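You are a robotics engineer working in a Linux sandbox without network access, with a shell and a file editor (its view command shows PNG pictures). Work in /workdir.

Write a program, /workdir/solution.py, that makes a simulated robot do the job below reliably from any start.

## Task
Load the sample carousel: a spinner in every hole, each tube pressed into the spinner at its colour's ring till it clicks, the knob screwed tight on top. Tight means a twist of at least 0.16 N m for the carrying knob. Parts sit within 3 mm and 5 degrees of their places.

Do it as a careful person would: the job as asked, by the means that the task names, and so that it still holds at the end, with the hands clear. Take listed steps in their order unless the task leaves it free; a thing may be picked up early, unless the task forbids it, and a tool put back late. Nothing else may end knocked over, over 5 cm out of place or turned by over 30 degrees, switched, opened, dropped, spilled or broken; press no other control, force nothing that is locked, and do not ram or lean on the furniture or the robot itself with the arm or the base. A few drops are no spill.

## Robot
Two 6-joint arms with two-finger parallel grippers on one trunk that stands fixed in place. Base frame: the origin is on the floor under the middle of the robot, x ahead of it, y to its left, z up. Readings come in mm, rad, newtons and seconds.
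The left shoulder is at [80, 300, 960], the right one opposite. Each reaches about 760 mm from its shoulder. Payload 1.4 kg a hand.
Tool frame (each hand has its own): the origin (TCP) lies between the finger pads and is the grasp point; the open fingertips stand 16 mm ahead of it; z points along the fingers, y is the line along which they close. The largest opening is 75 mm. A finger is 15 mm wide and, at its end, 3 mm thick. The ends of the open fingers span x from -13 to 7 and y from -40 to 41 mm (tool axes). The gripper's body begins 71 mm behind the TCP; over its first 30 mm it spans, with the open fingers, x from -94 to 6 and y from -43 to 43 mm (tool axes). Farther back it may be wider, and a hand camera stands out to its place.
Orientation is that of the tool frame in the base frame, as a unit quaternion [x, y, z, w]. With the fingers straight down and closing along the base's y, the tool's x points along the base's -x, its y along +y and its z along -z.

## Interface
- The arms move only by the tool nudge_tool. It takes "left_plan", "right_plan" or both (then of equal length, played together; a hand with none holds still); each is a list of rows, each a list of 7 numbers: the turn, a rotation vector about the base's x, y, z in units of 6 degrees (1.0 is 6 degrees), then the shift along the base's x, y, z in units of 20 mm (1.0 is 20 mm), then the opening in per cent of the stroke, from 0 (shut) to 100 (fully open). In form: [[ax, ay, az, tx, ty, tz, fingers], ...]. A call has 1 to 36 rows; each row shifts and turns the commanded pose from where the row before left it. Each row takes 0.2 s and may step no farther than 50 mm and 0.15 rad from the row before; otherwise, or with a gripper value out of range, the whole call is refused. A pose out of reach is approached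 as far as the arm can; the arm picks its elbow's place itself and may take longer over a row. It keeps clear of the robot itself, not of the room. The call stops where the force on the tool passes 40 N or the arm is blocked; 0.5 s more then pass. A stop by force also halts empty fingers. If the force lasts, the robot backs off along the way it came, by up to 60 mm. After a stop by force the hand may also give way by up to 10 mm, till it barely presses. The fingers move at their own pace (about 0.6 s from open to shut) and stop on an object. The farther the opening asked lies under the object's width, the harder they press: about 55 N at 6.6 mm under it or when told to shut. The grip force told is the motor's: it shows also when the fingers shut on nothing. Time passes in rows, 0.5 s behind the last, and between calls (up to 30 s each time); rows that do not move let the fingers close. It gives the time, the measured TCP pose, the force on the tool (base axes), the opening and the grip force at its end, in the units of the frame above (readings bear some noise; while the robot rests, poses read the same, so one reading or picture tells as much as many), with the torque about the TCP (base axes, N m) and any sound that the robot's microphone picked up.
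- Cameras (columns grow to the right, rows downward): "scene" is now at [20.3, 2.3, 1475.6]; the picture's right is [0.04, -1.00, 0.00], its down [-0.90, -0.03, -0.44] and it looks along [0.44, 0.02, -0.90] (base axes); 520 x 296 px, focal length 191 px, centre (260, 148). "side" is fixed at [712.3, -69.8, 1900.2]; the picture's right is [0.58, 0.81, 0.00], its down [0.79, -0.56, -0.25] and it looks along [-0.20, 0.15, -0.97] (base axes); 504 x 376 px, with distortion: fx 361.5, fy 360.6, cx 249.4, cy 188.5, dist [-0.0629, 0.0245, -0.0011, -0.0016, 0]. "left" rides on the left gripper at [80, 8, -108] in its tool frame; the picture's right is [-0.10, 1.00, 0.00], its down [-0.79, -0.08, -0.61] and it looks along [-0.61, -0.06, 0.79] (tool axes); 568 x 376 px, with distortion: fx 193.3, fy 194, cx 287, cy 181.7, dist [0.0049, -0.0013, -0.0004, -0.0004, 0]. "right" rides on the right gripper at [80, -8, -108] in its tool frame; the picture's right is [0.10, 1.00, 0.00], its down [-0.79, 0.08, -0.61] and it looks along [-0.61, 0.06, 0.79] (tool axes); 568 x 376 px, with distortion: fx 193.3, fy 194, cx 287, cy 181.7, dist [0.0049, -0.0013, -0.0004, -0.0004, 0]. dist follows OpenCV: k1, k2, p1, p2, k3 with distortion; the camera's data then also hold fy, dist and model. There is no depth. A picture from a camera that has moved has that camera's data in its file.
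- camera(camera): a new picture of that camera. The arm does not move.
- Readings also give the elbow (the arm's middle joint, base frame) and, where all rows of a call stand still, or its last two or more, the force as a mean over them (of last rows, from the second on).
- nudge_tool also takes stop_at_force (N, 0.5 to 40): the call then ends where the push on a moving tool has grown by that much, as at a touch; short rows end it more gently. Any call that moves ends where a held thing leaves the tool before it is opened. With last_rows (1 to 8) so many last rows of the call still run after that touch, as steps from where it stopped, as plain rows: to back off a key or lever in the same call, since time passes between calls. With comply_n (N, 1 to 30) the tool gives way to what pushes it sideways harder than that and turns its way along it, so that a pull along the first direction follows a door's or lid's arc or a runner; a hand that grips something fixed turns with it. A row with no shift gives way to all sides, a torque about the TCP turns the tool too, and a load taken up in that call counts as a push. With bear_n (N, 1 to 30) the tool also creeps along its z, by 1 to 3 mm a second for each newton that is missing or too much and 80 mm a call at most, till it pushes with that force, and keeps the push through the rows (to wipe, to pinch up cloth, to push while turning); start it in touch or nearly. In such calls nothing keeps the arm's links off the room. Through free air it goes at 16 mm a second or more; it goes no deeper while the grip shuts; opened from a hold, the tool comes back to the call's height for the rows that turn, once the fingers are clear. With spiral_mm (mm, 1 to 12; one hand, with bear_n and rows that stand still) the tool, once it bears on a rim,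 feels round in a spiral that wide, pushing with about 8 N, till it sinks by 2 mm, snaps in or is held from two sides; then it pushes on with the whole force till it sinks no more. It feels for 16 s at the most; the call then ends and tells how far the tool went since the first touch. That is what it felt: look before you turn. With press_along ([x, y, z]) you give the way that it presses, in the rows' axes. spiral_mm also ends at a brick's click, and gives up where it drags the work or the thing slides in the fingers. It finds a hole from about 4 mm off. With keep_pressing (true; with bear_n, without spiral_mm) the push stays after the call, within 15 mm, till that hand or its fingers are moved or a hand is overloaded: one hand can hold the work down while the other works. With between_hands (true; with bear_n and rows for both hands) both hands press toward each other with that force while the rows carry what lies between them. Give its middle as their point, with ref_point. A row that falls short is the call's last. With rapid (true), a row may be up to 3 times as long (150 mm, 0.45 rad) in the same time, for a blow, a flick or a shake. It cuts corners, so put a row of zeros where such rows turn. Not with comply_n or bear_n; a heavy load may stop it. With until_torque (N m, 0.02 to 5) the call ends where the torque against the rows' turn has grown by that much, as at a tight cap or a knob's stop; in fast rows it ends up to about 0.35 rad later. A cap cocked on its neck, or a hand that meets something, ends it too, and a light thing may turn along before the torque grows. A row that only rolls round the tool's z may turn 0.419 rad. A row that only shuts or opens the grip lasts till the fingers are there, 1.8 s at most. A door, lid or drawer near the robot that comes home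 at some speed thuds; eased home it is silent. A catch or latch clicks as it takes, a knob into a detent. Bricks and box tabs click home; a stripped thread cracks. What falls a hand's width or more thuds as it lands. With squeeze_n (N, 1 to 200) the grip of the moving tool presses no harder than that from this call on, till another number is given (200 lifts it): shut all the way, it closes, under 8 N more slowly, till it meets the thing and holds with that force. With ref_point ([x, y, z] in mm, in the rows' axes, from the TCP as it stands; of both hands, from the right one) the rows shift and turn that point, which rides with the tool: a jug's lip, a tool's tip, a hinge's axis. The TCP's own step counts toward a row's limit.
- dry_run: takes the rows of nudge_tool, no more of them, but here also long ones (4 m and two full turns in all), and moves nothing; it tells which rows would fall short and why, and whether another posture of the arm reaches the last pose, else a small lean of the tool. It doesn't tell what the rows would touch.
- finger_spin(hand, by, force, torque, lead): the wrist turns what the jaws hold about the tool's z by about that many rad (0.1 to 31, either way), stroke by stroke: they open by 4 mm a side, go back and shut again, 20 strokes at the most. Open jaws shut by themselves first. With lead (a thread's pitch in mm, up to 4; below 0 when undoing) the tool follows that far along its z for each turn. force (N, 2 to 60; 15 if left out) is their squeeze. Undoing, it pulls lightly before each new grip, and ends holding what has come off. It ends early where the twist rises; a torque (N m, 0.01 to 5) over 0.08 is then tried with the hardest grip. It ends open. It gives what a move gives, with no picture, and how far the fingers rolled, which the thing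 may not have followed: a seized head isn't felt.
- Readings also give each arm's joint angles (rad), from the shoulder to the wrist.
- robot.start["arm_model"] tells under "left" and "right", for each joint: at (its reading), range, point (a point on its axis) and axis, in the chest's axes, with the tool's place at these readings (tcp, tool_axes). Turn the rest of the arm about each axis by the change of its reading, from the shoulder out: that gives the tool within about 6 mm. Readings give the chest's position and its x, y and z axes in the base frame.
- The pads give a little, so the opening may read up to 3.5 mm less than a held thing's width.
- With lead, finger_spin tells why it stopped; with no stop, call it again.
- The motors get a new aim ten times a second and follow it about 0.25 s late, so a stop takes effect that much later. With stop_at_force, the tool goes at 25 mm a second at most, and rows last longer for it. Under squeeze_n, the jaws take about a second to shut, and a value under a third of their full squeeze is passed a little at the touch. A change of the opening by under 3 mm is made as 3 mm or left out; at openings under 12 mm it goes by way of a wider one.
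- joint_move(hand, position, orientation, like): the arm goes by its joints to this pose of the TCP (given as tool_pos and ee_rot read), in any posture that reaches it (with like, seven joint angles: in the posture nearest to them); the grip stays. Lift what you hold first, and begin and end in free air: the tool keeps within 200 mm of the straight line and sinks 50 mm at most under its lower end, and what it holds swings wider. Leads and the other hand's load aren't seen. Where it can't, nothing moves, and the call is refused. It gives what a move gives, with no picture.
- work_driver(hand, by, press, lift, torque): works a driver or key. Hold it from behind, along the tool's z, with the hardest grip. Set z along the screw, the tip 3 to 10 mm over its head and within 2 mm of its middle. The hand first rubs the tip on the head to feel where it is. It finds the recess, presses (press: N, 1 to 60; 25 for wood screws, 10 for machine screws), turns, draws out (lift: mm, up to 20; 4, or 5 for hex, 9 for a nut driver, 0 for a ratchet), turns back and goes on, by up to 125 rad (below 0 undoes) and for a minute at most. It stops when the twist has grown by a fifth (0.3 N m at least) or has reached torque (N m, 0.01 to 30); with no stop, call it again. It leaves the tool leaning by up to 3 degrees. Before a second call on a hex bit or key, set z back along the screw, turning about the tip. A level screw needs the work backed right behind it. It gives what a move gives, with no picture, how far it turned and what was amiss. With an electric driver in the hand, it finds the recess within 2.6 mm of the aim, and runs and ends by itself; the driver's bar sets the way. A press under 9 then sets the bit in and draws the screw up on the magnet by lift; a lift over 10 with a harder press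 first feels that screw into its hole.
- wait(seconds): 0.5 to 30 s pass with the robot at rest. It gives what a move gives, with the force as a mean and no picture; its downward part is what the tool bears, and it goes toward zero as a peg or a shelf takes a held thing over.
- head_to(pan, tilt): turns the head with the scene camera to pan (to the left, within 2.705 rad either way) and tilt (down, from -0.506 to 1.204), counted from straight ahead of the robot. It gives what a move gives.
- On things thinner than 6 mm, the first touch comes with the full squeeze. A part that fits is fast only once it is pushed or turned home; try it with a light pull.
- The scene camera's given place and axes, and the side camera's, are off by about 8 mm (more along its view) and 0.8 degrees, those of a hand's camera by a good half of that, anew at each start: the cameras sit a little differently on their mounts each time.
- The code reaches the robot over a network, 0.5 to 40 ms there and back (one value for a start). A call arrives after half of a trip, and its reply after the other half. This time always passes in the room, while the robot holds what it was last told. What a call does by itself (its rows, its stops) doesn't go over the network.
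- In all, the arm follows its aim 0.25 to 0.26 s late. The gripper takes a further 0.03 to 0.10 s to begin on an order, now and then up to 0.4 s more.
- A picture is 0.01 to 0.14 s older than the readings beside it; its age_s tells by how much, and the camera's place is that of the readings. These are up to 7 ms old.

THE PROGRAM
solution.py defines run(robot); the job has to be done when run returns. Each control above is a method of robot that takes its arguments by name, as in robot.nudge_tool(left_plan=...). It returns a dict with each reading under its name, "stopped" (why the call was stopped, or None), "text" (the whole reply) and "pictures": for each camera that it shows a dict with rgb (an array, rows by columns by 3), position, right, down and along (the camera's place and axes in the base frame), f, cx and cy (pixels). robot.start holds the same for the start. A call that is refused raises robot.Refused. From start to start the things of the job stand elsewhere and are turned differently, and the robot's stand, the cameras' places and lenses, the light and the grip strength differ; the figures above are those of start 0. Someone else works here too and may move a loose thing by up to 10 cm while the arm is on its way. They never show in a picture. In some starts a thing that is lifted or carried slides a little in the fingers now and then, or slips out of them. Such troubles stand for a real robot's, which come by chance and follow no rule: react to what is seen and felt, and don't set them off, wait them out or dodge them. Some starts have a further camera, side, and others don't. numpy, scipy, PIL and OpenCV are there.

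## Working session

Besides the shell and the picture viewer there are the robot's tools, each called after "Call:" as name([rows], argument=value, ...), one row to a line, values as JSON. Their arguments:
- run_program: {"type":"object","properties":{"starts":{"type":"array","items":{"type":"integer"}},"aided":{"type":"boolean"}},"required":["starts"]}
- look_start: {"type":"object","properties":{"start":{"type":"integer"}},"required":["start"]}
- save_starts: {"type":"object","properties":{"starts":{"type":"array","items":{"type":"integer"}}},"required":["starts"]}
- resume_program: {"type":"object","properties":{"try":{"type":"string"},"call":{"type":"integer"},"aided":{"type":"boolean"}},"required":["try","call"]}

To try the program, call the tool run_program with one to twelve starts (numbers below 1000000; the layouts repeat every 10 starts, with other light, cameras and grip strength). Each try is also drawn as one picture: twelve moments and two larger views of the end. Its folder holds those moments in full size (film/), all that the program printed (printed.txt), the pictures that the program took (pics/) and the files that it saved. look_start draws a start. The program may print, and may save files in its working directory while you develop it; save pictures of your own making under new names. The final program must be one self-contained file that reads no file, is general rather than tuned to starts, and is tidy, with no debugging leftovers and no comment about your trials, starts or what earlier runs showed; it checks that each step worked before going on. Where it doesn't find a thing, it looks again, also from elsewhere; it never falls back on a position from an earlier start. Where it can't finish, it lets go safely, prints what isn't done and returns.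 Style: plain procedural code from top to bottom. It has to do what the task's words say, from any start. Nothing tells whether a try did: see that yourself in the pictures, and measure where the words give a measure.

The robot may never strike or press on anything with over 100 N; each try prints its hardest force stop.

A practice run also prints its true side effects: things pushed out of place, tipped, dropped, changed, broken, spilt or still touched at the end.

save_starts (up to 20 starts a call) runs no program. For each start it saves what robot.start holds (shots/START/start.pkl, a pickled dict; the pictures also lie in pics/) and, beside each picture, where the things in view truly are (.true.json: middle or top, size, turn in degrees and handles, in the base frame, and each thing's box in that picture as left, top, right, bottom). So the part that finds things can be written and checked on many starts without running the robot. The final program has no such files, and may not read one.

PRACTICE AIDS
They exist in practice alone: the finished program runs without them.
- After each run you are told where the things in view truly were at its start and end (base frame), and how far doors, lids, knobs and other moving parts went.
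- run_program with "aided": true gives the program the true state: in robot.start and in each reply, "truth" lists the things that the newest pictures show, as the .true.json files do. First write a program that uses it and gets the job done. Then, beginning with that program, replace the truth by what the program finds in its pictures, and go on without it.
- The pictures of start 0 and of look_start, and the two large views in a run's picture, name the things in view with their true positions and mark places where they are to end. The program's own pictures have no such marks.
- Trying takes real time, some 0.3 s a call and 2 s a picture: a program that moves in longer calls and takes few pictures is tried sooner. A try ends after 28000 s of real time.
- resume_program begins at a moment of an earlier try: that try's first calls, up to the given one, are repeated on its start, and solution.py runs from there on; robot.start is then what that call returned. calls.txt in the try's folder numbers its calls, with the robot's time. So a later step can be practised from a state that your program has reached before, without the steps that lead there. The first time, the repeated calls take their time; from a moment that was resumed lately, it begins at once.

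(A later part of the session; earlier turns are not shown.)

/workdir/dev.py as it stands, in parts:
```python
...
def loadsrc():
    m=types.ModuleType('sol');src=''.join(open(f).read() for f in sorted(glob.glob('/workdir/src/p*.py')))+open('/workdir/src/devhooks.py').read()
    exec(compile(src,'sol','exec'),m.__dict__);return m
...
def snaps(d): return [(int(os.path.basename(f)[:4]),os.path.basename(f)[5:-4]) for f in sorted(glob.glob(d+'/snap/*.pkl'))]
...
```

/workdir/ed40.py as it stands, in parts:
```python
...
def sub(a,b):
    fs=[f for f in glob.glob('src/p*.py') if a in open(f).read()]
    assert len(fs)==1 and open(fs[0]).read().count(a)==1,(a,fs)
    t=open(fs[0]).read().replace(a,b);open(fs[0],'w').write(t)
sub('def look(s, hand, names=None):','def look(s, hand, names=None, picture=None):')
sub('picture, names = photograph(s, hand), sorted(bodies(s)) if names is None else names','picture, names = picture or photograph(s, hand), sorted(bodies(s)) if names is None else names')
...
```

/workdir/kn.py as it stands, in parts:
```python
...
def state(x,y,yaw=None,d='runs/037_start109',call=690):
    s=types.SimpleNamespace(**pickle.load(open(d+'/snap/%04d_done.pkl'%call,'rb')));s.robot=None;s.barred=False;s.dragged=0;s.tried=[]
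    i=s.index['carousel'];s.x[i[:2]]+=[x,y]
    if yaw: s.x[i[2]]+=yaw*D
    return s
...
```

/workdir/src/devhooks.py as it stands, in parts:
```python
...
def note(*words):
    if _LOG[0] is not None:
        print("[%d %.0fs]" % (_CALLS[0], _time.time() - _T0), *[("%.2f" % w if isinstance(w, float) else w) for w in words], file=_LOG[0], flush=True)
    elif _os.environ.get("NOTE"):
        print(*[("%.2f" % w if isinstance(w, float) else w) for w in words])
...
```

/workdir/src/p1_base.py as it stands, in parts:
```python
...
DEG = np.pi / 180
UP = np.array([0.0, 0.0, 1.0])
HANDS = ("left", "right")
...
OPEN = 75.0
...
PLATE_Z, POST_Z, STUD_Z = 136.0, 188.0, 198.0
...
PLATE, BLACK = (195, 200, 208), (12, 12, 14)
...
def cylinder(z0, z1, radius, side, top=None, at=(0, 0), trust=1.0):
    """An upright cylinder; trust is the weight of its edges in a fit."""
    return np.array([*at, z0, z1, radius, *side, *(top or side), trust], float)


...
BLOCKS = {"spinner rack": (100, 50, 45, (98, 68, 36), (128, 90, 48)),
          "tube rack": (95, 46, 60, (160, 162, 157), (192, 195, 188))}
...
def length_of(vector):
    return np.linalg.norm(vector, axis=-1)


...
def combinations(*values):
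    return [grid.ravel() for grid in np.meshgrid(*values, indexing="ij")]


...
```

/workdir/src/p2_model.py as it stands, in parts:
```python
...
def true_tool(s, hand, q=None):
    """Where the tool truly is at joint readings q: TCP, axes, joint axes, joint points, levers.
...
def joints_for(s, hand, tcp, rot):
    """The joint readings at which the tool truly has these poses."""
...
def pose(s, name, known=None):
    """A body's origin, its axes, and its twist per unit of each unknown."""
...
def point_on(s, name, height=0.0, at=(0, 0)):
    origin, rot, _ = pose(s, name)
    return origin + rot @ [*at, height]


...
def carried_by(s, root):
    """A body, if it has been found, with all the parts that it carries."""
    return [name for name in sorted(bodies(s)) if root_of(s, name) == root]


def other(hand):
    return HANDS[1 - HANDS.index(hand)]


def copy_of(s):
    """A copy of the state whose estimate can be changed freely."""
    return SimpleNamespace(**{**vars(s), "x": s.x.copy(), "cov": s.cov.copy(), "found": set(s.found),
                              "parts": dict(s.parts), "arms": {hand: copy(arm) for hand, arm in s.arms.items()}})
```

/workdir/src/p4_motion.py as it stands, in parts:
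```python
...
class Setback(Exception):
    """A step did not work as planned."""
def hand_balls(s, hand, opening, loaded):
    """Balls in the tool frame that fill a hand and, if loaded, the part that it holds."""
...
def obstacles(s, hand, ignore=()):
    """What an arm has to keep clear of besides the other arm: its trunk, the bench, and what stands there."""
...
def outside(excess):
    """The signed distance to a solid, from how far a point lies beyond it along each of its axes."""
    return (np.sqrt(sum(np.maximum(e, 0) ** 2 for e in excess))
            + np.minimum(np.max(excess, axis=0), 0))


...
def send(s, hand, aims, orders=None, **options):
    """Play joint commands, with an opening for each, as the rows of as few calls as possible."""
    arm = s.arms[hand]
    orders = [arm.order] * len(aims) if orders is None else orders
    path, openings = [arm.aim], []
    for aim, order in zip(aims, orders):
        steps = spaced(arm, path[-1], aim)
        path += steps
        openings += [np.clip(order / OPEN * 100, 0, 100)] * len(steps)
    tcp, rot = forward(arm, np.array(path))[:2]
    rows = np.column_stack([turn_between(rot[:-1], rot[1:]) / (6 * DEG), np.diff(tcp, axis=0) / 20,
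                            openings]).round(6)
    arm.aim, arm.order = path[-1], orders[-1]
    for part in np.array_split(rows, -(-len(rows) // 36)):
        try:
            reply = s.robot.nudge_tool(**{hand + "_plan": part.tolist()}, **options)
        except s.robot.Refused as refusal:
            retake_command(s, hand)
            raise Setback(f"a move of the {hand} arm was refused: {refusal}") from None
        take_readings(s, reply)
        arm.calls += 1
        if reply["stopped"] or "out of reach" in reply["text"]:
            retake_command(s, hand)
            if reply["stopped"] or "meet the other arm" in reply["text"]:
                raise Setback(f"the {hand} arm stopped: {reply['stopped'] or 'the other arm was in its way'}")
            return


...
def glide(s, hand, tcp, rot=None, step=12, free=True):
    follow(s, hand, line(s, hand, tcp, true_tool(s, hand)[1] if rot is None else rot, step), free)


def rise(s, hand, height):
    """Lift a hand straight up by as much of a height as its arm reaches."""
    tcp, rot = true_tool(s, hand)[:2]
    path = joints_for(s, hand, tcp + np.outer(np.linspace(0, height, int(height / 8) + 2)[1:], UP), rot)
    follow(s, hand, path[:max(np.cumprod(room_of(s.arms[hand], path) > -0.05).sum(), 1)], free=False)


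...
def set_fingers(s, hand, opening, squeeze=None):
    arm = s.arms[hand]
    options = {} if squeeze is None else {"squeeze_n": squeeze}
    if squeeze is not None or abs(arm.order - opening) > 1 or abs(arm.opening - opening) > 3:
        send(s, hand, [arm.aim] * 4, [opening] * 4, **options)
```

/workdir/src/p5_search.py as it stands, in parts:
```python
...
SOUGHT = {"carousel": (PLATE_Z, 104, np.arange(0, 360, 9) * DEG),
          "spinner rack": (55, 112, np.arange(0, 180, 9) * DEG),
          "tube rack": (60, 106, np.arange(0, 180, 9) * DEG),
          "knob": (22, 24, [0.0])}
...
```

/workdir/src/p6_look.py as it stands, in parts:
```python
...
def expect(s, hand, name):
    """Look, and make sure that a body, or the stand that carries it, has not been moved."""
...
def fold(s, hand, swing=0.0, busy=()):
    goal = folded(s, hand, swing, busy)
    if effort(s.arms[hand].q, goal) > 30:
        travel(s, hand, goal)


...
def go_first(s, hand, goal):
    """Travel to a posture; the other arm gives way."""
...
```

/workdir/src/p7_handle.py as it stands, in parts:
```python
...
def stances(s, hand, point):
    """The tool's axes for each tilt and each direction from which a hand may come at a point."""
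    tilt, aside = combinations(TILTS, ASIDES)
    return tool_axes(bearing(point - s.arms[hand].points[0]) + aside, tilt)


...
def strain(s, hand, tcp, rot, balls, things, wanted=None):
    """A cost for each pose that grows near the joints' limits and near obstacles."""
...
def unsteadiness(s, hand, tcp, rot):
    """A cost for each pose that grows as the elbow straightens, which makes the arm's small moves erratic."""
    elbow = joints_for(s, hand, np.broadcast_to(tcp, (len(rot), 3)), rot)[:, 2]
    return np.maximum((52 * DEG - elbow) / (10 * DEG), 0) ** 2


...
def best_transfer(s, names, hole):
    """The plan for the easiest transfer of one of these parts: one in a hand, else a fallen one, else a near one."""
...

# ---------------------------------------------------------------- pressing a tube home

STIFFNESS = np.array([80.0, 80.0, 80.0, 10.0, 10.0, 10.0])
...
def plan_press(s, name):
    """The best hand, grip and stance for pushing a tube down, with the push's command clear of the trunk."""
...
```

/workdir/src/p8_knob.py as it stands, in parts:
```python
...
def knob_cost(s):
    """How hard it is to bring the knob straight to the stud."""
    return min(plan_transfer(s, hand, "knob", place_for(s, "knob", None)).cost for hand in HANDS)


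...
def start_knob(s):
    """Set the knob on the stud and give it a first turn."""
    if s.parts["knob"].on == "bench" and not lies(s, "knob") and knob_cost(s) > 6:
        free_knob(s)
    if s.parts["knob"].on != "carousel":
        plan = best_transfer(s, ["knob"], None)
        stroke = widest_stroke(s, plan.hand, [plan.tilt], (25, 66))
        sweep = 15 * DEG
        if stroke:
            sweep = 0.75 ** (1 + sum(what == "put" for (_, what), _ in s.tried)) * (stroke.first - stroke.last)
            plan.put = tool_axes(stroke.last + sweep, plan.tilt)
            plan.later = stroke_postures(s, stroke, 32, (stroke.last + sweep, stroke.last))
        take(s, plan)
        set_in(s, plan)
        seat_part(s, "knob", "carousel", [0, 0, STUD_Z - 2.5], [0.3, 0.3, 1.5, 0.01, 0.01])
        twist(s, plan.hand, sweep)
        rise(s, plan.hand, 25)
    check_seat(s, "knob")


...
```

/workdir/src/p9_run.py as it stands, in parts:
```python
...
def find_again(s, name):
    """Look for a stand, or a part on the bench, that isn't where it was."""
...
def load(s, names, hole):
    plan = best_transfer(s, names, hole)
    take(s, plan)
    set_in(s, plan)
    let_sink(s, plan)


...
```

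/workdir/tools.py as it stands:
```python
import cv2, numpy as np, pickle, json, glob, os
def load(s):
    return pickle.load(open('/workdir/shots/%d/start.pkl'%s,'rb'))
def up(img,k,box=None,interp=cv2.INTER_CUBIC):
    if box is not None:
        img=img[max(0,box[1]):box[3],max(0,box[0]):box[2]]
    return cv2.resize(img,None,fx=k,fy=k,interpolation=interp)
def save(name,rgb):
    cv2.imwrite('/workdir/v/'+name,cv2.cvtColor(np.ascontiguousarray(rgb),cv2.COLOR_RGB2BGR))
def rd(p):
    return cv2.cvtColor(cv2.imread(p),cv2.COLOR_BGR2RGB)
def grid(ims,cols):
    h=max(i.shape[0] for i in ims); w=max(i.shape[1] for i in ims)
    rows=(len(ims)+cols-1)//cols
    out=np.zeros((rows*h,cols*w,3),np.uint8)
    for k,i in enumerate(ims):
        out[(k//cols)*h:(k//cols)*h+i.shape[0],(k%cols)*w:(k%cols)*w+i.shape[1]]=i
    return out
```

Call:
run_program(starts=[139,129,132])

```text
start 139: the program ran to its end; ended at 404 s after 170 calls; force stops 0; side effects: none; picture: runs/041_start139/film.png
truly, at the start (base frame, mm): sample carousel middle [364.0, 433.0, 839.0], turned -48.0 degrees; carousel spinner middle [216.0, 563.0, 783.0], turned 31.0 degrees; carousel spinner middle [190.0, 606.0, 783.0], turned 56.0 degrees; carousel spinner middle [164.0, 649.0, 783.0], turned 81.0 degrees; carousel spinner middle [138.0, 692.0, 783.0], turned 106.0 degrees; carousel spinner middle [262.0, 591.0, 783.0], turned 131.0 degrees; carousel spinner middle [236.0, 634.0, 783.0], turned 156.0 degrees; carousel spinner middle [211.0, 677.0, 783.0], turned -179.0 degrees; carousel spinner middle [185.0, 720.0, 783.0], turned -154.0 degrees; red-capped tube middle [496.0, 159.0, 836.0], turned 22.0 degrees; blue-capped tube middle [429.0, 184.0, 836.0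], turned 22.0 degrees; yellow-capped tube middle [460.0, 251.0, 836.0], turned 22.0 degrees; green-capped tube middle [465.0, 92.0, 836.0], turned 22.0 degrees; white-capped tube middle [410.0, 231.0, 836.0], turned 22.0 degrees; purple-capped tube middle [477.0, 205.0, 836.0], turned 22.0 degrees; orange-capped tube middle [446.0, 138.0, 836.0], turned 22.0 degrees
truly, at the end (base frame, mm): sample carousel middle [364.0, 433.0, 839.0], turned -48.0 degrees; carousel spinner middle [394.0, 499.0, 861.0], turned 43.0 degrees; carousel spinner middle [432.0, 458.0, 861.0], turned -2.0 degrees; carousel spinner middle [164.0, 649.0, 783.0], turned 81.0 degrees; carousel spinner middle [138.0, 692.0, 783.0], turned 106.0 degrees; carousel spinner middle [262.0, 591.0, 783.0], turned 131.0 degrees; carousel spinner middle [236.0, 634.0, 783.0], turned 156.0 degrees; carousel spinner middle [211.0, 677.0, 783.0], turned -179.0 degrees; carousel spinner middle [185.0, 720.0, 783.0], turned -154.0 degrees; red-capped tube middle [496.0, 159.0, 836.0], turned 22.0 degrees; blue-capped tube middle [429.0, 184.0, 836.0], turned 22.0 degrees; yellow-capped tube middle [460.0, 251.0, 836.0], turned 22.0 degrees; green-capped tube middle [465.0, 92.0, 836.0], turned 22.0 degrees; white-capped tube middle [410.0, 231.0, 836.0], turned 22.0 degrees; purple-capped tube middle [477.0, 205.0, 836.0], turned 22.0 degrees; orange-capped tube middle [446.0, 138.0, 836.0], turned 22.0 degrees
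[103 295s] KNOB COST 0.81 [257.39 286.33 741.21] [360.43 432.74 741.23]
[103 380s] FREE KNOB right 50.00 [317.39 286.33] 1.17
[123 430s] PLAN knob to None left cost 0.57 tilt 48.00 depth 7.77
[167 531s] DONE 7.11

start 129: the program ran to its end; ended at 420 s after 181 calls; force stops 0; side effects: none; picture: runs/041_start129/film.png
truly, at the start (base frame, mm): sample carousel middle [364.0, 433.0, 839.0], turned -48.0 degrees; carousel spinner middle [216.0, 563.0, 783.0], turned 31.0 degrees; carousel spinner middle [190.0, 606.0, 783.0], turned 56.0 degrees; carousel spinner middle [164.0, 649.0, 783.0], turned 81.0 degrees; carousel spinner middle [138.0, 692.0, 783.0], turned 106.0 degrees; carousel spinner middle [262.0, 591.0, 783.0], turned 131.0 degrees; carousel spinner middle [236.0, 634.0, 783.0], turned 156.0 degrees; carousel spinner middle [211.0, 677.0, 783.0], turned -179.0 degrees; carousel spinner middle [185.0, 720.0, 783.0], turned -154.0 degrees; red-capped tube middle [496.0, 159.0, 836.0], turned 22.0 degrees; blue-capped tube middle [429.0, 184.0, 836.0], turned 22.0 degrees; yellow-capped tube middle [460.0, 251.0, 836.0], turned 22.0 degrees; green-capped tube middle [465.0, 92.0, 836.0], turned 22.0 degrees; white-capped tube middle [410.0, 231.0, 836.0], turned 22.0 degrees; purple-capped tube middle [477.0, 205.0, 836.0], turned 22.0 degrees; orange-capped tube middle [446.0, 138.0, 836.0], turned 22.0 degrees
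truly, at the end (base frame, mm): sample carousel middle [364.0, 433.0, 839.0], turned -48.0 degrees; carousel spinner middle [395.0, 498.0, 861.0], turned 42.0 degrees; carousel spinner middle [432.0, 457.0, 861.0], turned -2.0 degrees; carousel spinner middle [164.0, 649.0, 783.0], turned 81.0 degrees; carousel spinner middle [138.0, 692.0, 783.0], turned 106.0 degrees; carousel spinner middle [262.0, 591.0, 783.0], turned 131.0 degrees; carousel spinner middle [236.0, 634.0, 783.0], turned 156.0 degrees; carousel spinner middle [211.0, 677.0, 783.0], turned -179.0 degrees; carousel spinner middle [185.0, 720.0, 783.0], turned -154.0 degrees; red-capped tube middle [496.0, 159.0, 836.0], turned 22.0 degrees; blue-capped tube middle [429.0, 184.0, 836.0], turned 22.0 degrees; yellow-capped tube middle [460.0, 251.0, 836.0], turned 22.0 degrees; green-capped tube middle [465.0, 92.0, 836.0], turned 22.0 degrees; white-capped tube middle [410.0, 231.0, 836.0], turned 22.0 degrees; purple-capped tube middle [477.0, 205.0, 836.0], turned 22.0 degrees; orange-capped tube middle [446.0, 138.0, 836.0], turned 22.0 degrees
[121 335s] KNOB COST 0.83 [256.47 286.37 741.52] [361.14 431.51 741.53]
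[121 413s] FREE KNOB right 50.00 [376.47 136.37] 1.16
[141 460s] PLAN knob to None left cost 0.20 tilt 51.00 depth 8.00
[178 548s] DONE 6.75

start 132: the program ran to its end; ended at 376 s after 158 calls; force stops 0; side effects: none; picture: runs/041_start132/film.png
truly, at the start (base frame, mm): sample carousel middle [611.0, 26.0, 839.0], turned -87.0 degrees; carousel spinner middle [449.0, 211.0, 783.0], turned 22.0 degrees; carousel spinner middle [431.0, 257.0, 783.0], turned 47.0 degrees; carousel spinner middle [412.0, 304.0, 783.0], turned 72.0 degrees; carousel spinner middle [393.0, 350.0, 783.0], turned 97.0 degrees; carousel spinner middle [499.0, 231.0, 783.0], turned 122.0 degrees; carousel spinner middle [481.0, 278.0, 783.0], turned 147.0 degrees; carousel spinner middle [462.0, 324.0, 783.0], turned 172.0 degrees; carousel spinner middle [443.0, 370.0, 783.0], turned -163.0 degrees; red-capped tube middle [527.0, -250.0, 836.0], turned 7.0 degrees; blue-capped tube middle [470.0, -207.0, 836.0], turned 7.0 degrees; yellow-capped tube middle [517.0, -151.0, 836.0], turned 7.0 degrees; green-capped tube middle [480.0, -306.0, 836.0], turned 7.0 degrees; white-capped tube middle [463.0, -158.0, 836.0], turned 7.0 degrees; purple-capped tube middle [521.0, -200.0, 836.0], turned 7.0 degrees; orange-capped tube middle [474.0, -257.0, 836.0], turned 7.0 degrees
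truly, at the end (base frame, mm): sample carousel middle [611.0, 26.0, 839.0], turned -87.0 degrees; carousel spinner middle [679.0, 2.0, 861.0], turned -4.0 degrees; carousel spinner middle [676.0, 57.0, 861.0], turned -38.0 degrees; carousel spinner middle [412.0, 304.0, 783.0], turned 72.0 degrees; carousel spinner middle [393.0, 350.0, 783.0], turned 97.0 degrees; carousel spinner middle [499.0, 231.0, 783.0], turned 122.0 degrees; carousel spinner middle [481.0, 278.0, 783.0], turned 147.0 degrees; carousel spinner middle [462.0, 324.0, 783.0], turned 172.0 degrees; carousel spinner middle [443.0, 370.0, 783.0], turned -163.0 degrees; red-capped tube middle [527.0, -250.0, 836.0], turned 7.0 degrees; blue-capped tube middle [470.0, -207.0, 836.0], turned 7.0 degrees; yellow-capped tube middle [517.0, -151.0, 836.0], turned 7.0 degrees; green-capped tube middle [480.0, -306.0, 836.0], turned 7.0 degrees; white-capped tube middle [463.0, -158.0, 836.0], turned 7.0 degrees; purple-capped tube middle [521.0, -200.0, 836.0], turned 7.0 degrees; orange-capped tube middle [474.0, -257.0, 836.0], turned 7.0 degrees
[102 281s] KNOB COST 0.58 [450.71  -1.61 740.63] [615.54  35.09 740.63]
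[102 419s] FREE KNOB right 50.00 [450.71  58.39] 1.09
[120 465s] PLAN knob to None left cost 0.43 tilt 51.00 depth 8.00
[154 544s] DONE 7.49
```

```bash
cd /workdir; cat sweep1.txt; grep -c . runs/041_start139/log.txt; grep -n "PLAN spinner" runs/041_start139/log.txt | cut -c1-100
```

```text
109 72,-23 knob 0.7   tubes max 0.8 inf 0 spinners max 0.4 inf 0
100 76,13 knob 4.8   tubes max inf inf 3 spinners max inf inf 2
104 48,54 knob 2.1   tubes max inf inf 2 spinners max inf inf 1
108 96,-24 knob inf NO RELAY  tubes max inf inf 4 spinners max inf inf 2
112 57,-11 knob inf NO RELAY  tubes max inf inf 1 spinners max inf inf 5
113 70,-40 knob 2.2   tubes max 5.5 inf 0 spinners max 4.1 inf 0
117 -34,-41 knob 0.2   tubes max 3.3 inf 0 spinners max 2.3 inf 0
119 -75,-5 knob inf relay 1.2  tubes max 0.7 inf 0 spinners max 0.5 inf 0
109 19,-56 knob inf relay 1.5  tubes max 0.6 inf 0 spinners max 0.4 inf 0
100 64,3 knob 4.2   tubes max inf inf 1 spinners max 5.6 inf 0
104 14,63 knob 0.2   tubes max inf inf 2 spinners max 0.6 inf 0
108 58,-46 knob 4.4   tubes max inf inf 2 spinners max inf inf 2
228
74:[45 146s] PLAN spinner 5 to 3 left cost 0.48 tilt 36.00 depth 39.22
112:[75 223s] PLAN spinner 6 to 4 left cost 0.43 tilt 33.00 depth 39.22
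```

```bash
cd /workdir; cat > moved.py <<'E'
from dev import *
M=loadsrc()
for d in sorted(glob.glob('runs/02[2-9]_*')+glob.glob('runs/03[0-7]_*')):
    fs=sorted(glob.glob(d+'/snap/*.pkl'))
    if len(fs)<60: continue
    P=[]
    for f in fs[10::15]:
        try: s=pickle.load(open(f,'rb'))
        except Exception: continue
        if not {'carousel','tube rack','spinner rack'}<=set(s['found']): continue
        P.append([s['x'][s['index'][n]][:2] for n in('carousel','tube rack','spinner rack')])
    if len(P)<4: continue
    P=np.array(P);a,b=P[0],P[-1]
    for n,u,v in zip(('carousel','tube rack','spinner rack'),a,b):
        if np.hypot(*(v-u))>32: print(d[5:],n,u.round(),(v-u).round(),'radial %.0f'%(np.hypot(*v)-np.hypot(*u)))
E
timeout 200 python moved.py; cat sweep1.txt | tail -n +13
```

```text
022_start39 spinner rack [-142.  834.] [ 357. -197.] radial -174
024_start39 spinner rack [-142.  834.] [ 364. -198.] radial -173
025_start59 spinner rack [-170.  899.] [ 375. -254.] radial -238
028_start75 spinner rack [428. 304.] [ 28. -19.] radial 12
031_start104 tube rack [ 486. -266.] [-256.  424.] radial -275
```

```bash
cd /workdir; cat > mont.py <<'E'
from PIL import Image, ImageDraw
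import glob,os,sys
d,lo,hi=sys.argv[1],int(sys.argv[2]),int(sys.argv[3])
fs=[f for f in sorted(glob.glob(d+'/pics/*.png'),key=lambda f:int(os.path.basename(f).split('_')[0])) if lo<=int(os.path.basename(f).split('_')[0])<=hi]
W,H=330,218;n=6
im=Image.new('RGB',(W*n,H*-(-len(fs)//n)))
for i,f in enumerate(fs):
    p=Image.open(f).convert('RGB').resize((W,H))
    if 'scene' not in f: p=p.rotate(180)
    ImageDraw.Draw(p).text((3,3),os.path.basename(f),fill=(255,0,0))
    im.paste(p,((i%n)*W,(i//n)*H))
im.save('/tmp/m.png');print(len(fs))
E
sed -n 30,125p runs/040_start139/calls.txt | sed 's/nudge_tool/n/;s/camera/C/;s/ s / /' | tr '\n' ';'; python mont.py runs/040_start139 45 130
```

```text
30 85.5 C;31 90.9 n;32 90.9 C;33 91.7 C;34 97.0 n;35 101.3 n;36 101.3 C;37 103.9 joint_move;38 110.0 n;39 110.0 C;40 116.7 n;41 116.7 C;42 124.4 n;43 124.4 C;44 127.6 n;45 127.7 C;46 129.8 n;47 135.0 n;48 139.6 n;49 139.6 C;50 142.6 n;51 142.6 C;52 144.6 n;53 144.6 C;54 147.4 n;55 150.5 n;56 150.5 C;57 151.0 C;58 152.0 joint_move;59 157.3 n;60 164.8 n;61 164.9 C;62 165.1 C;63 165.5 C;64 166.7 C;65 167.9 C;66 171.1 n;67 173.4 n;68 173.4 C;69 173.6 C;70 175.8 n;71 179.3 n;72 182.8 n;73 186.3 n;74 189.9 n;75 189.9 C;76 190.1 C;77 193.6 n;78 195.8 n;79 195.8 C;80 196.0 C;81 198.8 n;82 200.3 n;83 202.6 n;84 202.6 C;85 202.9 C;86 204.7 n;87 205.5 joint_move;88 211.1 n;89 211.1 C;90 214.0 n;91 214.0 C;92 216.6 n;93 219.7 n;94 219.7 C;95 219.9 C;96 226.5 n;97 229.0 n;98 229.0 C;99 229.2 C;100 231.4 n;101 234.9 n;102 238.5 n;103 242.0 n;104 245.5 n;105 245.5 C;106 245.7 C;107 249.2 n;108 251.6 n;109 251.6 C;110 251.8 C;111 254.7 n;112 256.2 n;113 258.5 n;114 258.5 C;115 258.8 C;116 260.7 n;117 261.5 joint_move;118 267.8 n;119 267.8 C;120 270.7 n;121 270.8 C;122 273.3 n;123 276.4 n;124 276.4 C;125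 276.8 C;30
```

View /tmp/m.png

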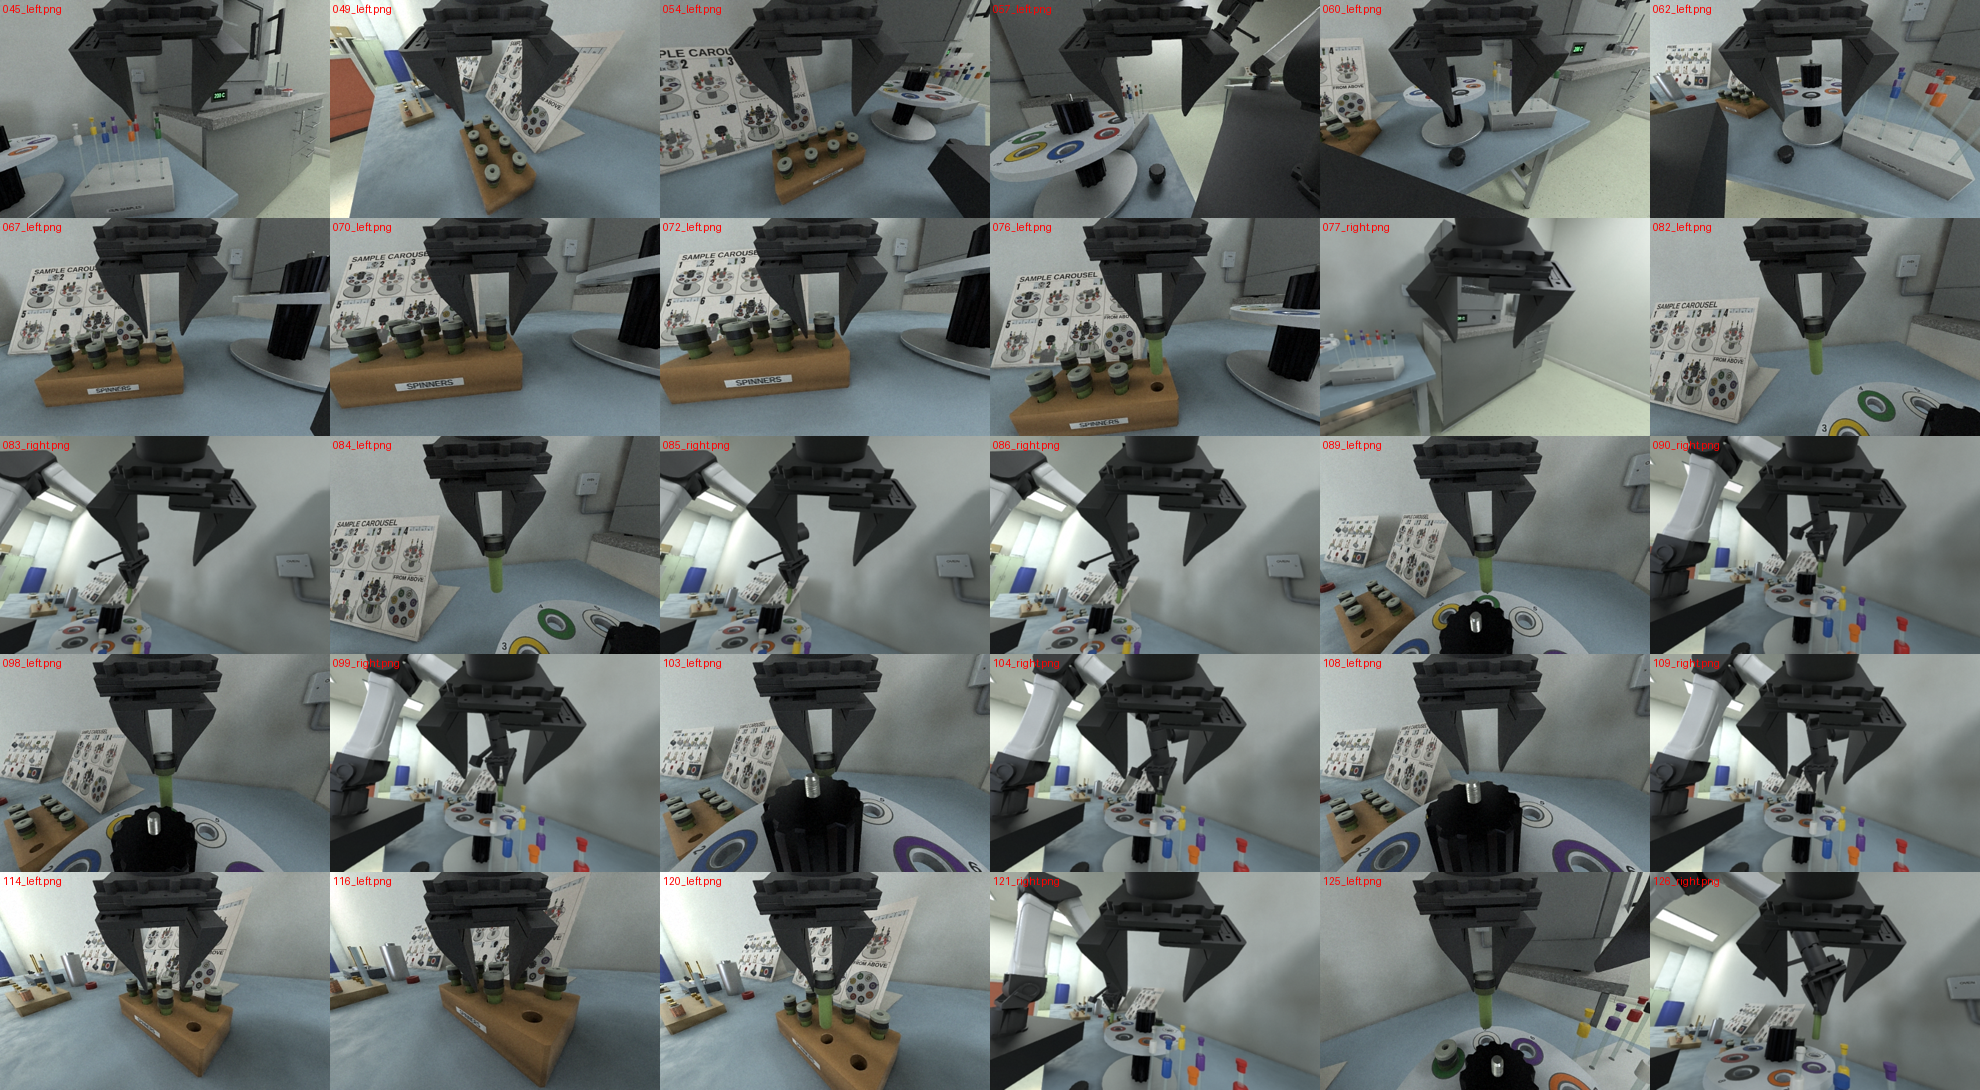

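```bash
cd /workdir; cat > moved2.py <<'E'
from dev import *
home={0:(583,21),1:(629,33),2:(611,26),3:(571,79),4:(616,48),6:(628,22),7:(589,31),8:(584,59),9:(364,433)}
n=0
for d in sorted(glob.glob('runs/0[12][0-9]_*')+glob.glob('runs/03[0-7]_*')):
    fs=sorted(glob.glob(d+'/snap/*.pkl'));k=int(d.split('start')[1])%10
    if len(fs)<60 or k not in home: continue
    try:
        s=pickle.load(open(fs[-1],'rb'));v=s['x'][s['index']['carousel']][:2]-home[k]
    except Exception: continue
    n+=1
    if np.hypot(*v)>35: print(d[5:],v.round())
print(n)
E
python moved2.py; grep -l "is not where it was" runs/0[23]*/log.txt | wc -l; grep -h "is not where it was" runs/0[23]*/log.txt | grep -o "the [a-z ]* is not" | sort | uniq -c
python - <<'E'
from PIL import Image, ImageDraw
import glob,os
im=Image.new('RGB',(6*330,2*206))
for r,n in enumerate((126,130)):
    fs=sorted(glob.glob(f'/workdir/runs/038_start{n}/film/*.png'))
    for i,f in enumerate(fs[1:6]+fs[-1:]):
        p=Image.open(f).convert('RGB').resize((330,206));ImageDraw.Draw(p).text((3,3),f'{n} '+os.path.basename(f),fill=(255,0,0));im.paste(p,(i*330,r*206))
im.save('/tmp/m.png')
E
```

```text
026_start63 [-47. -59.]
026_start70 [-57. -44.]
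026_start74 [-21. -70.]
029_start0 [74. 40.]
030_start90 [   6. -106.]
031_start104 [14. 66.]
87
23
     50 the carousel is not
      2 the green tube is not
      9 the knob is not
      2 the spinner rack is not
      8 the tube rack is not
     14 the white tube is not
```

View /tmp/m.png

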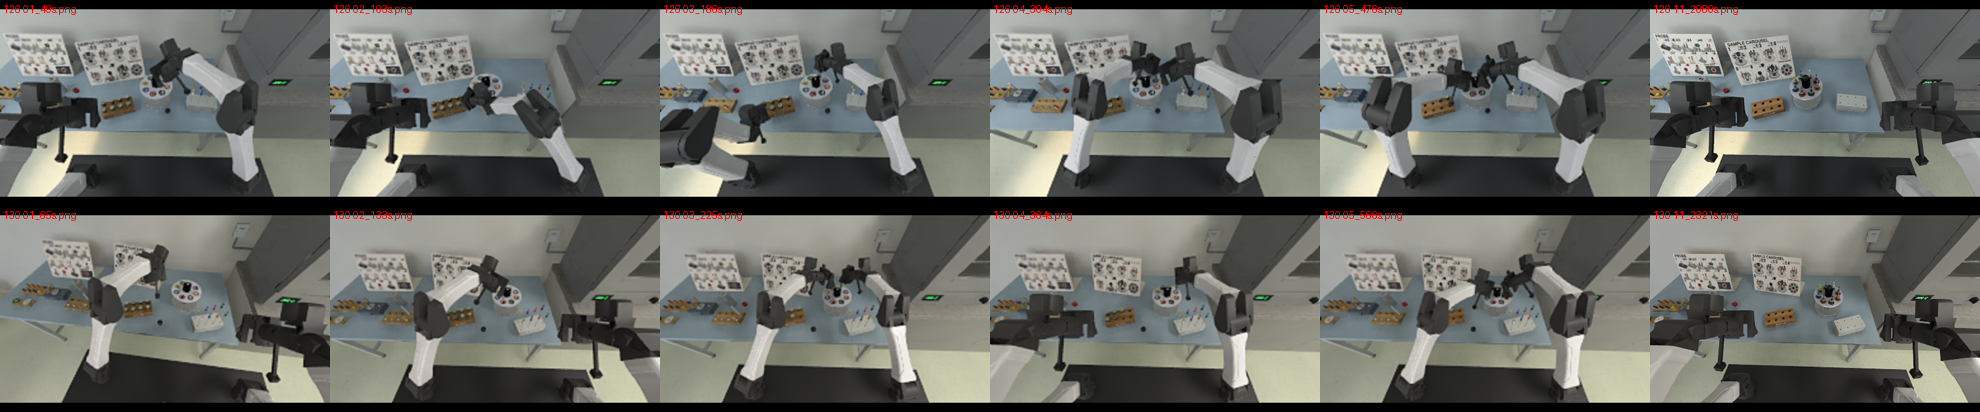

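```bash
cd /workdir; cat runs/029_start0/printed.txt | tail -3 | cut -c1-300; grep -n -i "setback\|PLAN\|not where" runs/029_start0/log.txt | cut -c1-130 | head -40; tail -c 1500 runs/029_start0/solution.py; cat sweep1.txt | tail -n +13
```

```text
Stopped, as the spinner 7 got away and was not found. Not done: set a spinner at the red ring; set the blue tube in; press the blue tube home
60:[33 106s] PLAN spinner 8 to 1 left cost 0.35 tilt 48.00 depth 39.22
74:[47 149s] SETBACK load_spinner (1,) dropped 
82:    set_in(s, plan)
85:    raise Setback("dropped")
86:<run_path>.Setback: dropped
141:[79 248s] PLAN spinner 8 to 1 left cost 0.32 tilt 51.00 depth 39.22
180:[110 345s] PLAN spinner 7 to 0 left cost 0.37 tilt 45.00 depth 39.22
194:[124 396s] SETBACK load_spinner (0,) dropped 
202:    set_in(s, plan)
205:    raise Setback("dropped")
206:<run_path>.Setback: dropped
316:[189 658s] SETBACK load_spinner (0,) the spinner 7 got away and was not found 
328:    raise Setback(f"the {name} got away and was not found")
329:<run_path>.Setback: the spinner 7 got away and was not found
384:[219 754s] PLAN spinner 7 to 0 left cost 2.44 tilt 60.00 depth 39.22
387:[223 766s] SETBACK load_spinner (0,) the spinner 7 is not where it was 
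395:    take(s, plan)
404:    raise Setback(f"the {root} is not where it was")
405:<run_path>.Setback: the spinner 7 is not where it was
482:[268 931s] PLAN spinner 7 to 0 left cost 3.01 tilt 78.00 depth 44.61
485:[271 939s] SETBACK load_spinner (0,) the spinner 7 is not where it was 
493:    take(s, plan)
502:    raise Setback(f"the {root} is not where it was")
503:<run_path>.Setback: the spinner 7 is not where it was
601:[330 1198s] PLAN spinner 7 to 0 left cost 2.88 tilt 90.00 depth 44.61
605:[334 1216s] SETBACK load_spinner (0,) the spinner 7 is not where it was 
613:    take(s, plan)
622:    raise Setback(f"the {root} is not where it was")
623:<run_path>.Setback: the spinner 7 is not where it was
748:[408 1545s] SETBACK load_spinner (0,) the spinner 7 got away and was not found 
760:    raise Setback(f"the {name} got away and was not found")
761:<run_path>.Setback: the spinner 7 got away and was not found
816:[438 1658s] PLAN spinner 7 to 0 left cost 3.85 tilt 66.00 depth 39.22
819:[441 1673s] SETBACK load_spinner (0,) the spinner 7 is not where it was 
827:    take(s, plan)
836:    raise Setback(f"the {root} is not where it was")
837:<run_path>.Setback: the spinner 7 is not where it was
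963:[515 1985s] SETBACK load_spinner (0,) the spinner 7 got away and was not found 
975:    raise Setback(f"the {name} got away and was not found")
976:<run_path>.Setback: the spinner 7 got away and was not found
t None:
        with open("friction.pkl", "ab") as f:
            _pickle.dump(dict(hand=hand, start=start, path=np.array(path), aim=aims[-1], way=way, q=s.arms[hand].q, lever=true_tool(s, hand)[4]), f)


_set_in, _steps_of = set_in, steps_of
_dropped = set()
_rng = np.random.default_rng(int(_os.getcwd().split("start")[-1]) if "start" in _os.getcwd() else 0)
def set_in(s, plan):
    if plan.place.on in BLOCKS or (sort_of(plan.name), plan.place.slot) in _dropped:
        return _set_in(s, plan)
    _dropped.add((sort_of(plan.name), plan.place.slot))
    hand, arm = plan.hand, s.arms[plan.hand]
    fold(s, other(hand))
    for _ in range(60):
        c = point_on(s, "carousel")
        foot = c + turn(bearing(c) * UP) @ [_rng.uniform(-210, -150), _rng.uniform(-90, 90), _rng.uniform(25, 50)]
        rot = tool_axes(bearing(foot - arm.points[0]) + _rng.uniform(-0.5, 0.5), plan.tilt)
        tcp, rot = upright_at(s, hand, plan.name, foot, rot)
        rot = turn(_rng.normal(size=3) * 0.25) @ rot
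        goal = joints_for(s, hand, tcp, rot)
        if room_of(arm, goal) > 0.1 and clearance(s, hand, goal, hand_balls(s, hand, 50, True), obstacles(s, hand))[0] > 12:
            break
    else:
        return _set_in(s, plan)
    travel(s, hand, goal)
    set_fingers(s, hand, 50)
    note("DROP", plan.name, foot)
    rise(s, hand, 60)
    set_fingers(s, hand, 0)
    raise Setback("dropped")
def steps_of(s):
    steps = _steps_of(s)
    return [steps[5], steps[7], steps[18], steps[19]]
112 73,-41 knob inf NO RELAY  tubes max inf inf 3 spinners max inf inf 1
113 21,86 knob 0.1   tubes max 5.5 inf 0 spinners max 0.4 inf 0
117 -41,41 knob 0.2   tubes max 3.9 inf 0 spinners max 0.7 inf 0
119 -4,50 knob 0.8   tubes max 0.6 inf 0 spinners max 0.9 inf 0
109 26,73 knob 0.7   tubes max 1.2 inf 0 spinners max 0.4 inf 0
100 5,-63 knob 0.1   tubes max 2.5 inf 0 spinners max 2.9 inf 0
104 -14,-91 knob 0.3   tubes max 2.6 inf 0 spinners max 3.0 inf 0
108 78,-14 knob 4.8   tubes max inf inf 3 spinners max 1.6 inf 0
```

```bash
cd /workdir; python - <<'E'
from dev import *
for d in ('029_start0','026_start63','026_start70','026_start74','030_start90','031_start104'):
    last=None;out=[]
    for f in sorted(glob.glob('runs/%s/snap/*.pkl'%d)):
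        s=pickle.load(open(f,'rb'))
        if 'carousel' not in s['found']: continue
        v=s['x'][s['index']['carousel']][:2]
        if last is None or np.hypot(*(v-last))>25: out.append('%s:%d,%d'%(os.path.basename(f)[:4],*v));last=v
    print(d,*out[:14])
E
tail -n +21 sweep1.txt
```

```text
029_start0 0011:611,19 0016:653,43
026_start63 0011:581,65 0016:547,49 0023:531,29 0139:489,74 0141:530,24
026_start70 0011:583,32 0016:547,1 0027:525,-15
026_start74 0011:625,50 0016:615,17 0025:600,-6
030_start90 0011:599,26 0016:594,-71
031_start104 0011:610,34 0016:628,127
```

```bash
cd /workdir; pkill -f sweep.py; cp -r src src_bak12; grep -n "def plan_press" -A48 src/p*.py | grep -v DEV | cut -d- -f3- | cut -c1-130 | sed -n '1,24p;32,42p'; grep -n "def line\|def glide" -A11 solution.py | cut -c1-130 | head -18; grep -n "^BLOCKS\|^OPEN\|POST_Z.*=\|^PLATE_Z" -A1 solution.py | head
```

```text
src/p7_handle.py:439:def plan_press(s, name):
    """The best hand, grip and stance for pushing a tube down, with the push's command clear of the trunk."""
    plans = []
    for hand in HANDS:
        things, balls = obstacles(s, hand, [name]), hand_balls(s, hand, 26, False)
        above = point_on(s, name, TUBE_LEN + 30)
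        rot = stances(s, hand, above)
        over = 0.5 * strain(s, hand, above, rot, balls, things) + unsteadiness(s, hand, above, rot)
        over += repeats(s, hand, name, rot)
        for height, cost in PRESS_GRIPS:
            cost = cost + over + strain(s, hand, point_on(s, name, height - 3), rot, balls, things, np.isfinite(over))
            cost += 0.5 * (np.arccos(-rot[:, 2, 2]) - 40 * DEG) ** 2
            plans += [SimpleNamespace(hand=hand, cost=cost[k], rot=rot[k], height=height)
                      for k in np.nonzero(np.isfinite(cost))[0]]
    for plan in sorted(plans, key=lambda plan: plan.cost):
        q = joints_for(s, plan.hand, point_on(s, name, plan.height), plan.rot)
        plan.postures = np.array([q, *[push_aim(s, plan.hand, q, force) for force in PRESS_FORCES]])
        balls = hand_balls(s, plan.hand, 12, False)
        if clearance(s, plan.hand, plan.postures[:-1], balls, trunk_of(s, plan.hand)).min() > 10:
            return plan
    raise Setback(f"no hand can press the {name}")


def push_aim(s, hand, q, force):

def press(s, name):
    """Push a tube that stands in its spinner down, harder each time, till it clicks."""
    plan = plan_press(s, name)
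    hand, arm = plan.hand, s.arms[plan.hand]
    s.tried.append(((hand, name), plan.rot))
    make_room(s, hand, plan.postures)
    come_near(s, hand, name, TUBE_LEN + 30, 0, plan.rot, 26)
    if length_of((point_on(s, name, TUBE_LEN) - true_tool(s, hand)[0])[:2]) > 4:
        glide(s, hand, point_on(s, name, TUBE_LEN + 30), plan.rot)
    reach_round(s, hand, name, plan.height, plan.rot, 2)
563:def line_points(lens, a, b, spacing):
564-    count = int(np.linalg.norm(b - a) * lens.focal[0] / np.linalg.norm((a + b) / 2 - lens.at) / spacing)
565-    count = min(max(count, 2), 40)
566-    return a + (b - a) * ((np.arange(count) + 0.5) / count)[:, None], np.tile(unit(b - a), (count, 1))
567-
568-
569-def outline(s, scene, lens, names, known, spacing=2.5):
570-    """Points on the bodies' visible edges, each with the colour step expected across it.
571-
572-    Between a pale thing and the wall or a white tube, the light decides which side is the brighter.
573-    """
574-    pieces = []
--
649:def linearise(lens, edges):
650-    """Add each edge point's pixel, its normal there, and its shift per unit twist and zoom."""
651-    p = edges.points
652-    edges.pixels = project(lens, p)
653-    slope = np.stack([project(lens, p + 0.01 * e) - edges.pixels for e in np.eye(3)], -1) / 0.01
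22:OPEN = 75.0
23-
--
27:PLATE_Z, POST_Z, STUD_Z = 136.0, 188.0, 198.0
28-HOLE_CIRCLE = 72.0
--
50:                 cylinder(6, POST_Z, 26, BLACK, trust=0),
51:                 cylinder(POST_Z, STUD_Z, 4, (150, 150, 145), trust=0.5),
52-                 cylinder(PLATE_Z - 12, PLATE_Z, 104, (175, 180, 190), PLATE)]
--
```

```bash
cd /workdir; cat > ed42.py <<'E'
exec(open('ed40.py').read().split("sub('def look")[0])
sub('''# ---------------------------------------------------------------- pressing a tube home
''','''# ---------------------------------------------------------------- a carousel that stands too far off

def after_slide(s, slide):
    """A copy of the state in which the carousel has been slid over the bench."""
    moved = copy_of(s)
    moved.x[s.index["carousel"][:2]] += slide[:2]
    return moved


def room_round(s, middles):
    """How far the carousel, with its middle at each of these points, would stand from the other things."""
    gaps = [length_of(middles - point_on(s, name)) - 18 for name, part in s.parts.items() if part.on == "bench"]
    for name, size in BLOCKS.items():
        origin, rot, _ = pose(s, name)
        gaps.append(outside((np.abs((middles - origin) @ rot)[:, :2] - size[:2]).T))
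    return np.min(gaps, 0) - SOUGHT["carousel"][1]


def best_slide(s):
    """The slide that brings the carousel well within both arms' reach, and no nearer to other things than is fit."""
    middle, slides = point_on(s, "carousel"), np.column_stack(combinations(*[np.arange(-90, 91, 10)] * 2, [0]))
    reach = np.max([length_of((middle + slides - arm.points[0])[:, :2]) for arm in s.arms.values()], 0)
    room = np.minimum(room_round(s, middle + slides), room_round(s, middle + slides / 2))
    clear = room >= min(room_round(s, middle[None])[0] - 1, 35)
    return slides[np.where(clear, np.maximum(reach, 620) + 0.3 * length_of(slides), np.inf).argmin()]


def post_grip(s, slide):
    """The hand, and its axes, that can best hold the carousel's post at both ends of a slide."""
    post, grips = point_on(s, "carousel", POST_Z), []
    for hand in HANDS:
        rots, balls = stances(s, hand, post), hand_balls(s, hand, OPEN, False)
        costs = sum(strain(state, hand, point_on(state, "carousel", POST_Z + height), rots, balls,
                           obstacles(state, hand)) for state in (s, after_slide(s, slide)) for height in (-10, 40))
        costs += unsteadiness(s, hand, post, rots) + (np.arccos(-rots[:, 2, 2]) - 50 * DEG) ** 2
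        if np.isfinite(costs.min()) and not carried_by(s, hand):
            grips.append((costs.min(), hand, rots[costs.argmin()]))
    if not grips:
        raise Setback("no hand can draw the carousel nearer")
    return min(grips)[1:]


def slide_carousel(s, slide):
    """Grip the carousel by its post, slide it over the bench, and see where it has got to."""
    hand, rot = post_grip(s, slide)
    note("SLIDE", hand, slide, np.arccos(-rot[2, 2]) / DEG, point_on(s, "carousel"))  #DEV
    fold(s, other(hand))
    set_fingers(s, hand, OPEN)
    go_first(s, hand, joints_for(s, hand, point_on(s, "carousel", POST_Z + 40), rot))
    for height in (20, -10, -10):
        expect(s, hand, "carousel")
        glide(s, hand, point_on(s, "carousel", POST_Z + height), rot, step=8)
    s.doubted.add("carousel")
    set_fingers(s, hand, 0, 25)
    if abs(s.arms[hand].opening - 2 * POST_RADIUS) > 8:
        raise Setback("the carousel's post is not between the fingers")
    goal = true_tool(s, hand)[0] + slide + 2 * UP
    for _ in range(2):
        glide(s, hand, goal, rot, step=8, free=False)
        note("SLID", s.arms[hand].opening, s.now[hand + "_ft_force"], goal - true_tool(s, hand)[0])  #DEV
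    s.x = after_slide(s, true_tool(s, hand)[0] - point_on(s, "carousel")).x
    set_fingers(s, hand, OPEN)
    rise(s, hand, 50)
    find_again(s, "carousel")
    note("SLID TO", point_on(s, "carousel"))  #DEV


def within_reach(s, planner, *arguments):
    """Make a plan; if there is none, but would be with the carousel nearer, slide that there first."""
    with suppress(Setback):
        return planner(s, *arguments)
    slide = best_slide(s)
    planner(after_slide(s, slide), *arguments)
    slide_carousel(s, slide)
    return planner(s, *arguments)


# ---------------------------------------------------------------- pressing a tube home
''')
sub('HOLE_CIRCLE = 72.0','HOLE_CIRCLE, POST_RADIUS = 72.0, 26.0')
sub('cylinder(6, POST_Z, 26, BLACK','cylinder(6, POST_Z, POST_RADIUS, BLACK')
sub('plan = plan_press(s, name)','plan = within_reach(s, plan_press, name)')
sub('plan = best_transfer(s, ["knob"], None)','plan = within_reach(s, best_transfer, ["knob"], None)')
sub('plan = best_transfer(s, names, hole)','plan = within_reach(s, best_transfer, names, hole)')
E
python ed42.py; cat > sl.py <<'E'
from kn import *
M.note=lambda *a,**k:None
for n,dx,dy in ((100,76,13),(104,48,54),(108,96,-24),(112,57,-11),(104,14,63),(112,73,-41)):
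    d='runs/037_start%d'%n;done=[c for c,t in snaps(d) if t=='done']
    s=state(dx,dy,0,d,done[7]);sl=M.best_slide(s)
    try: h,r=M.post_grip(s,sl);g='%s %.0f'%(h,np.arccos(-r[2,2])/D)
    except M.Setback: g='NO GRIP'
    try: M.post_grip(state(dx,dy,0,d,done[-3]),sl);g+=' loaded ok'
    except M.Setback: g+=' loaded NO'
    t=M.after_slide(s,sl);tc=[]
    for hole,name in enumerate(M.TUBES):
        try: tc.append(M.best_transfer(t,[name],hole).cost)
        except M.Setback: tc.append(np.inf)
    print(n,M.point_on(s,'carousel')[:2],sl,g,'tubes max %.1f'%max(tc),'knob %.1f'%M.knob_cost(M.after_slide(state(dx,dy,0,d,done[-3]),sl)),flush=True)
E
timeout 200 python sl.py
```

```text
100 [657.21  32.26] [-60 -30   0] left 57 loaded ok tubes max 2.7 knob 0.4
104 [660.6  100.86] [-50 -80   0] left 51 loaded ok tubes max 3.7 knob 2.0
108 [683.17  40.55] [-80 -40   0] left 60 loaded ok tubes max 3.0 knob 1.9
112 [672.09  24.25] [-60 -20   0] left 60 loaded ok tubes max 3.0 knob 2.0
104 [626.6  109.86] [-40 -40   0] left 51 loaded ok tubes max 4.4 knob 0.3
112 [688.09  -5.75] [-80  20   0] right 66 loaded ok tubes max 3.2 knob 0.7
```

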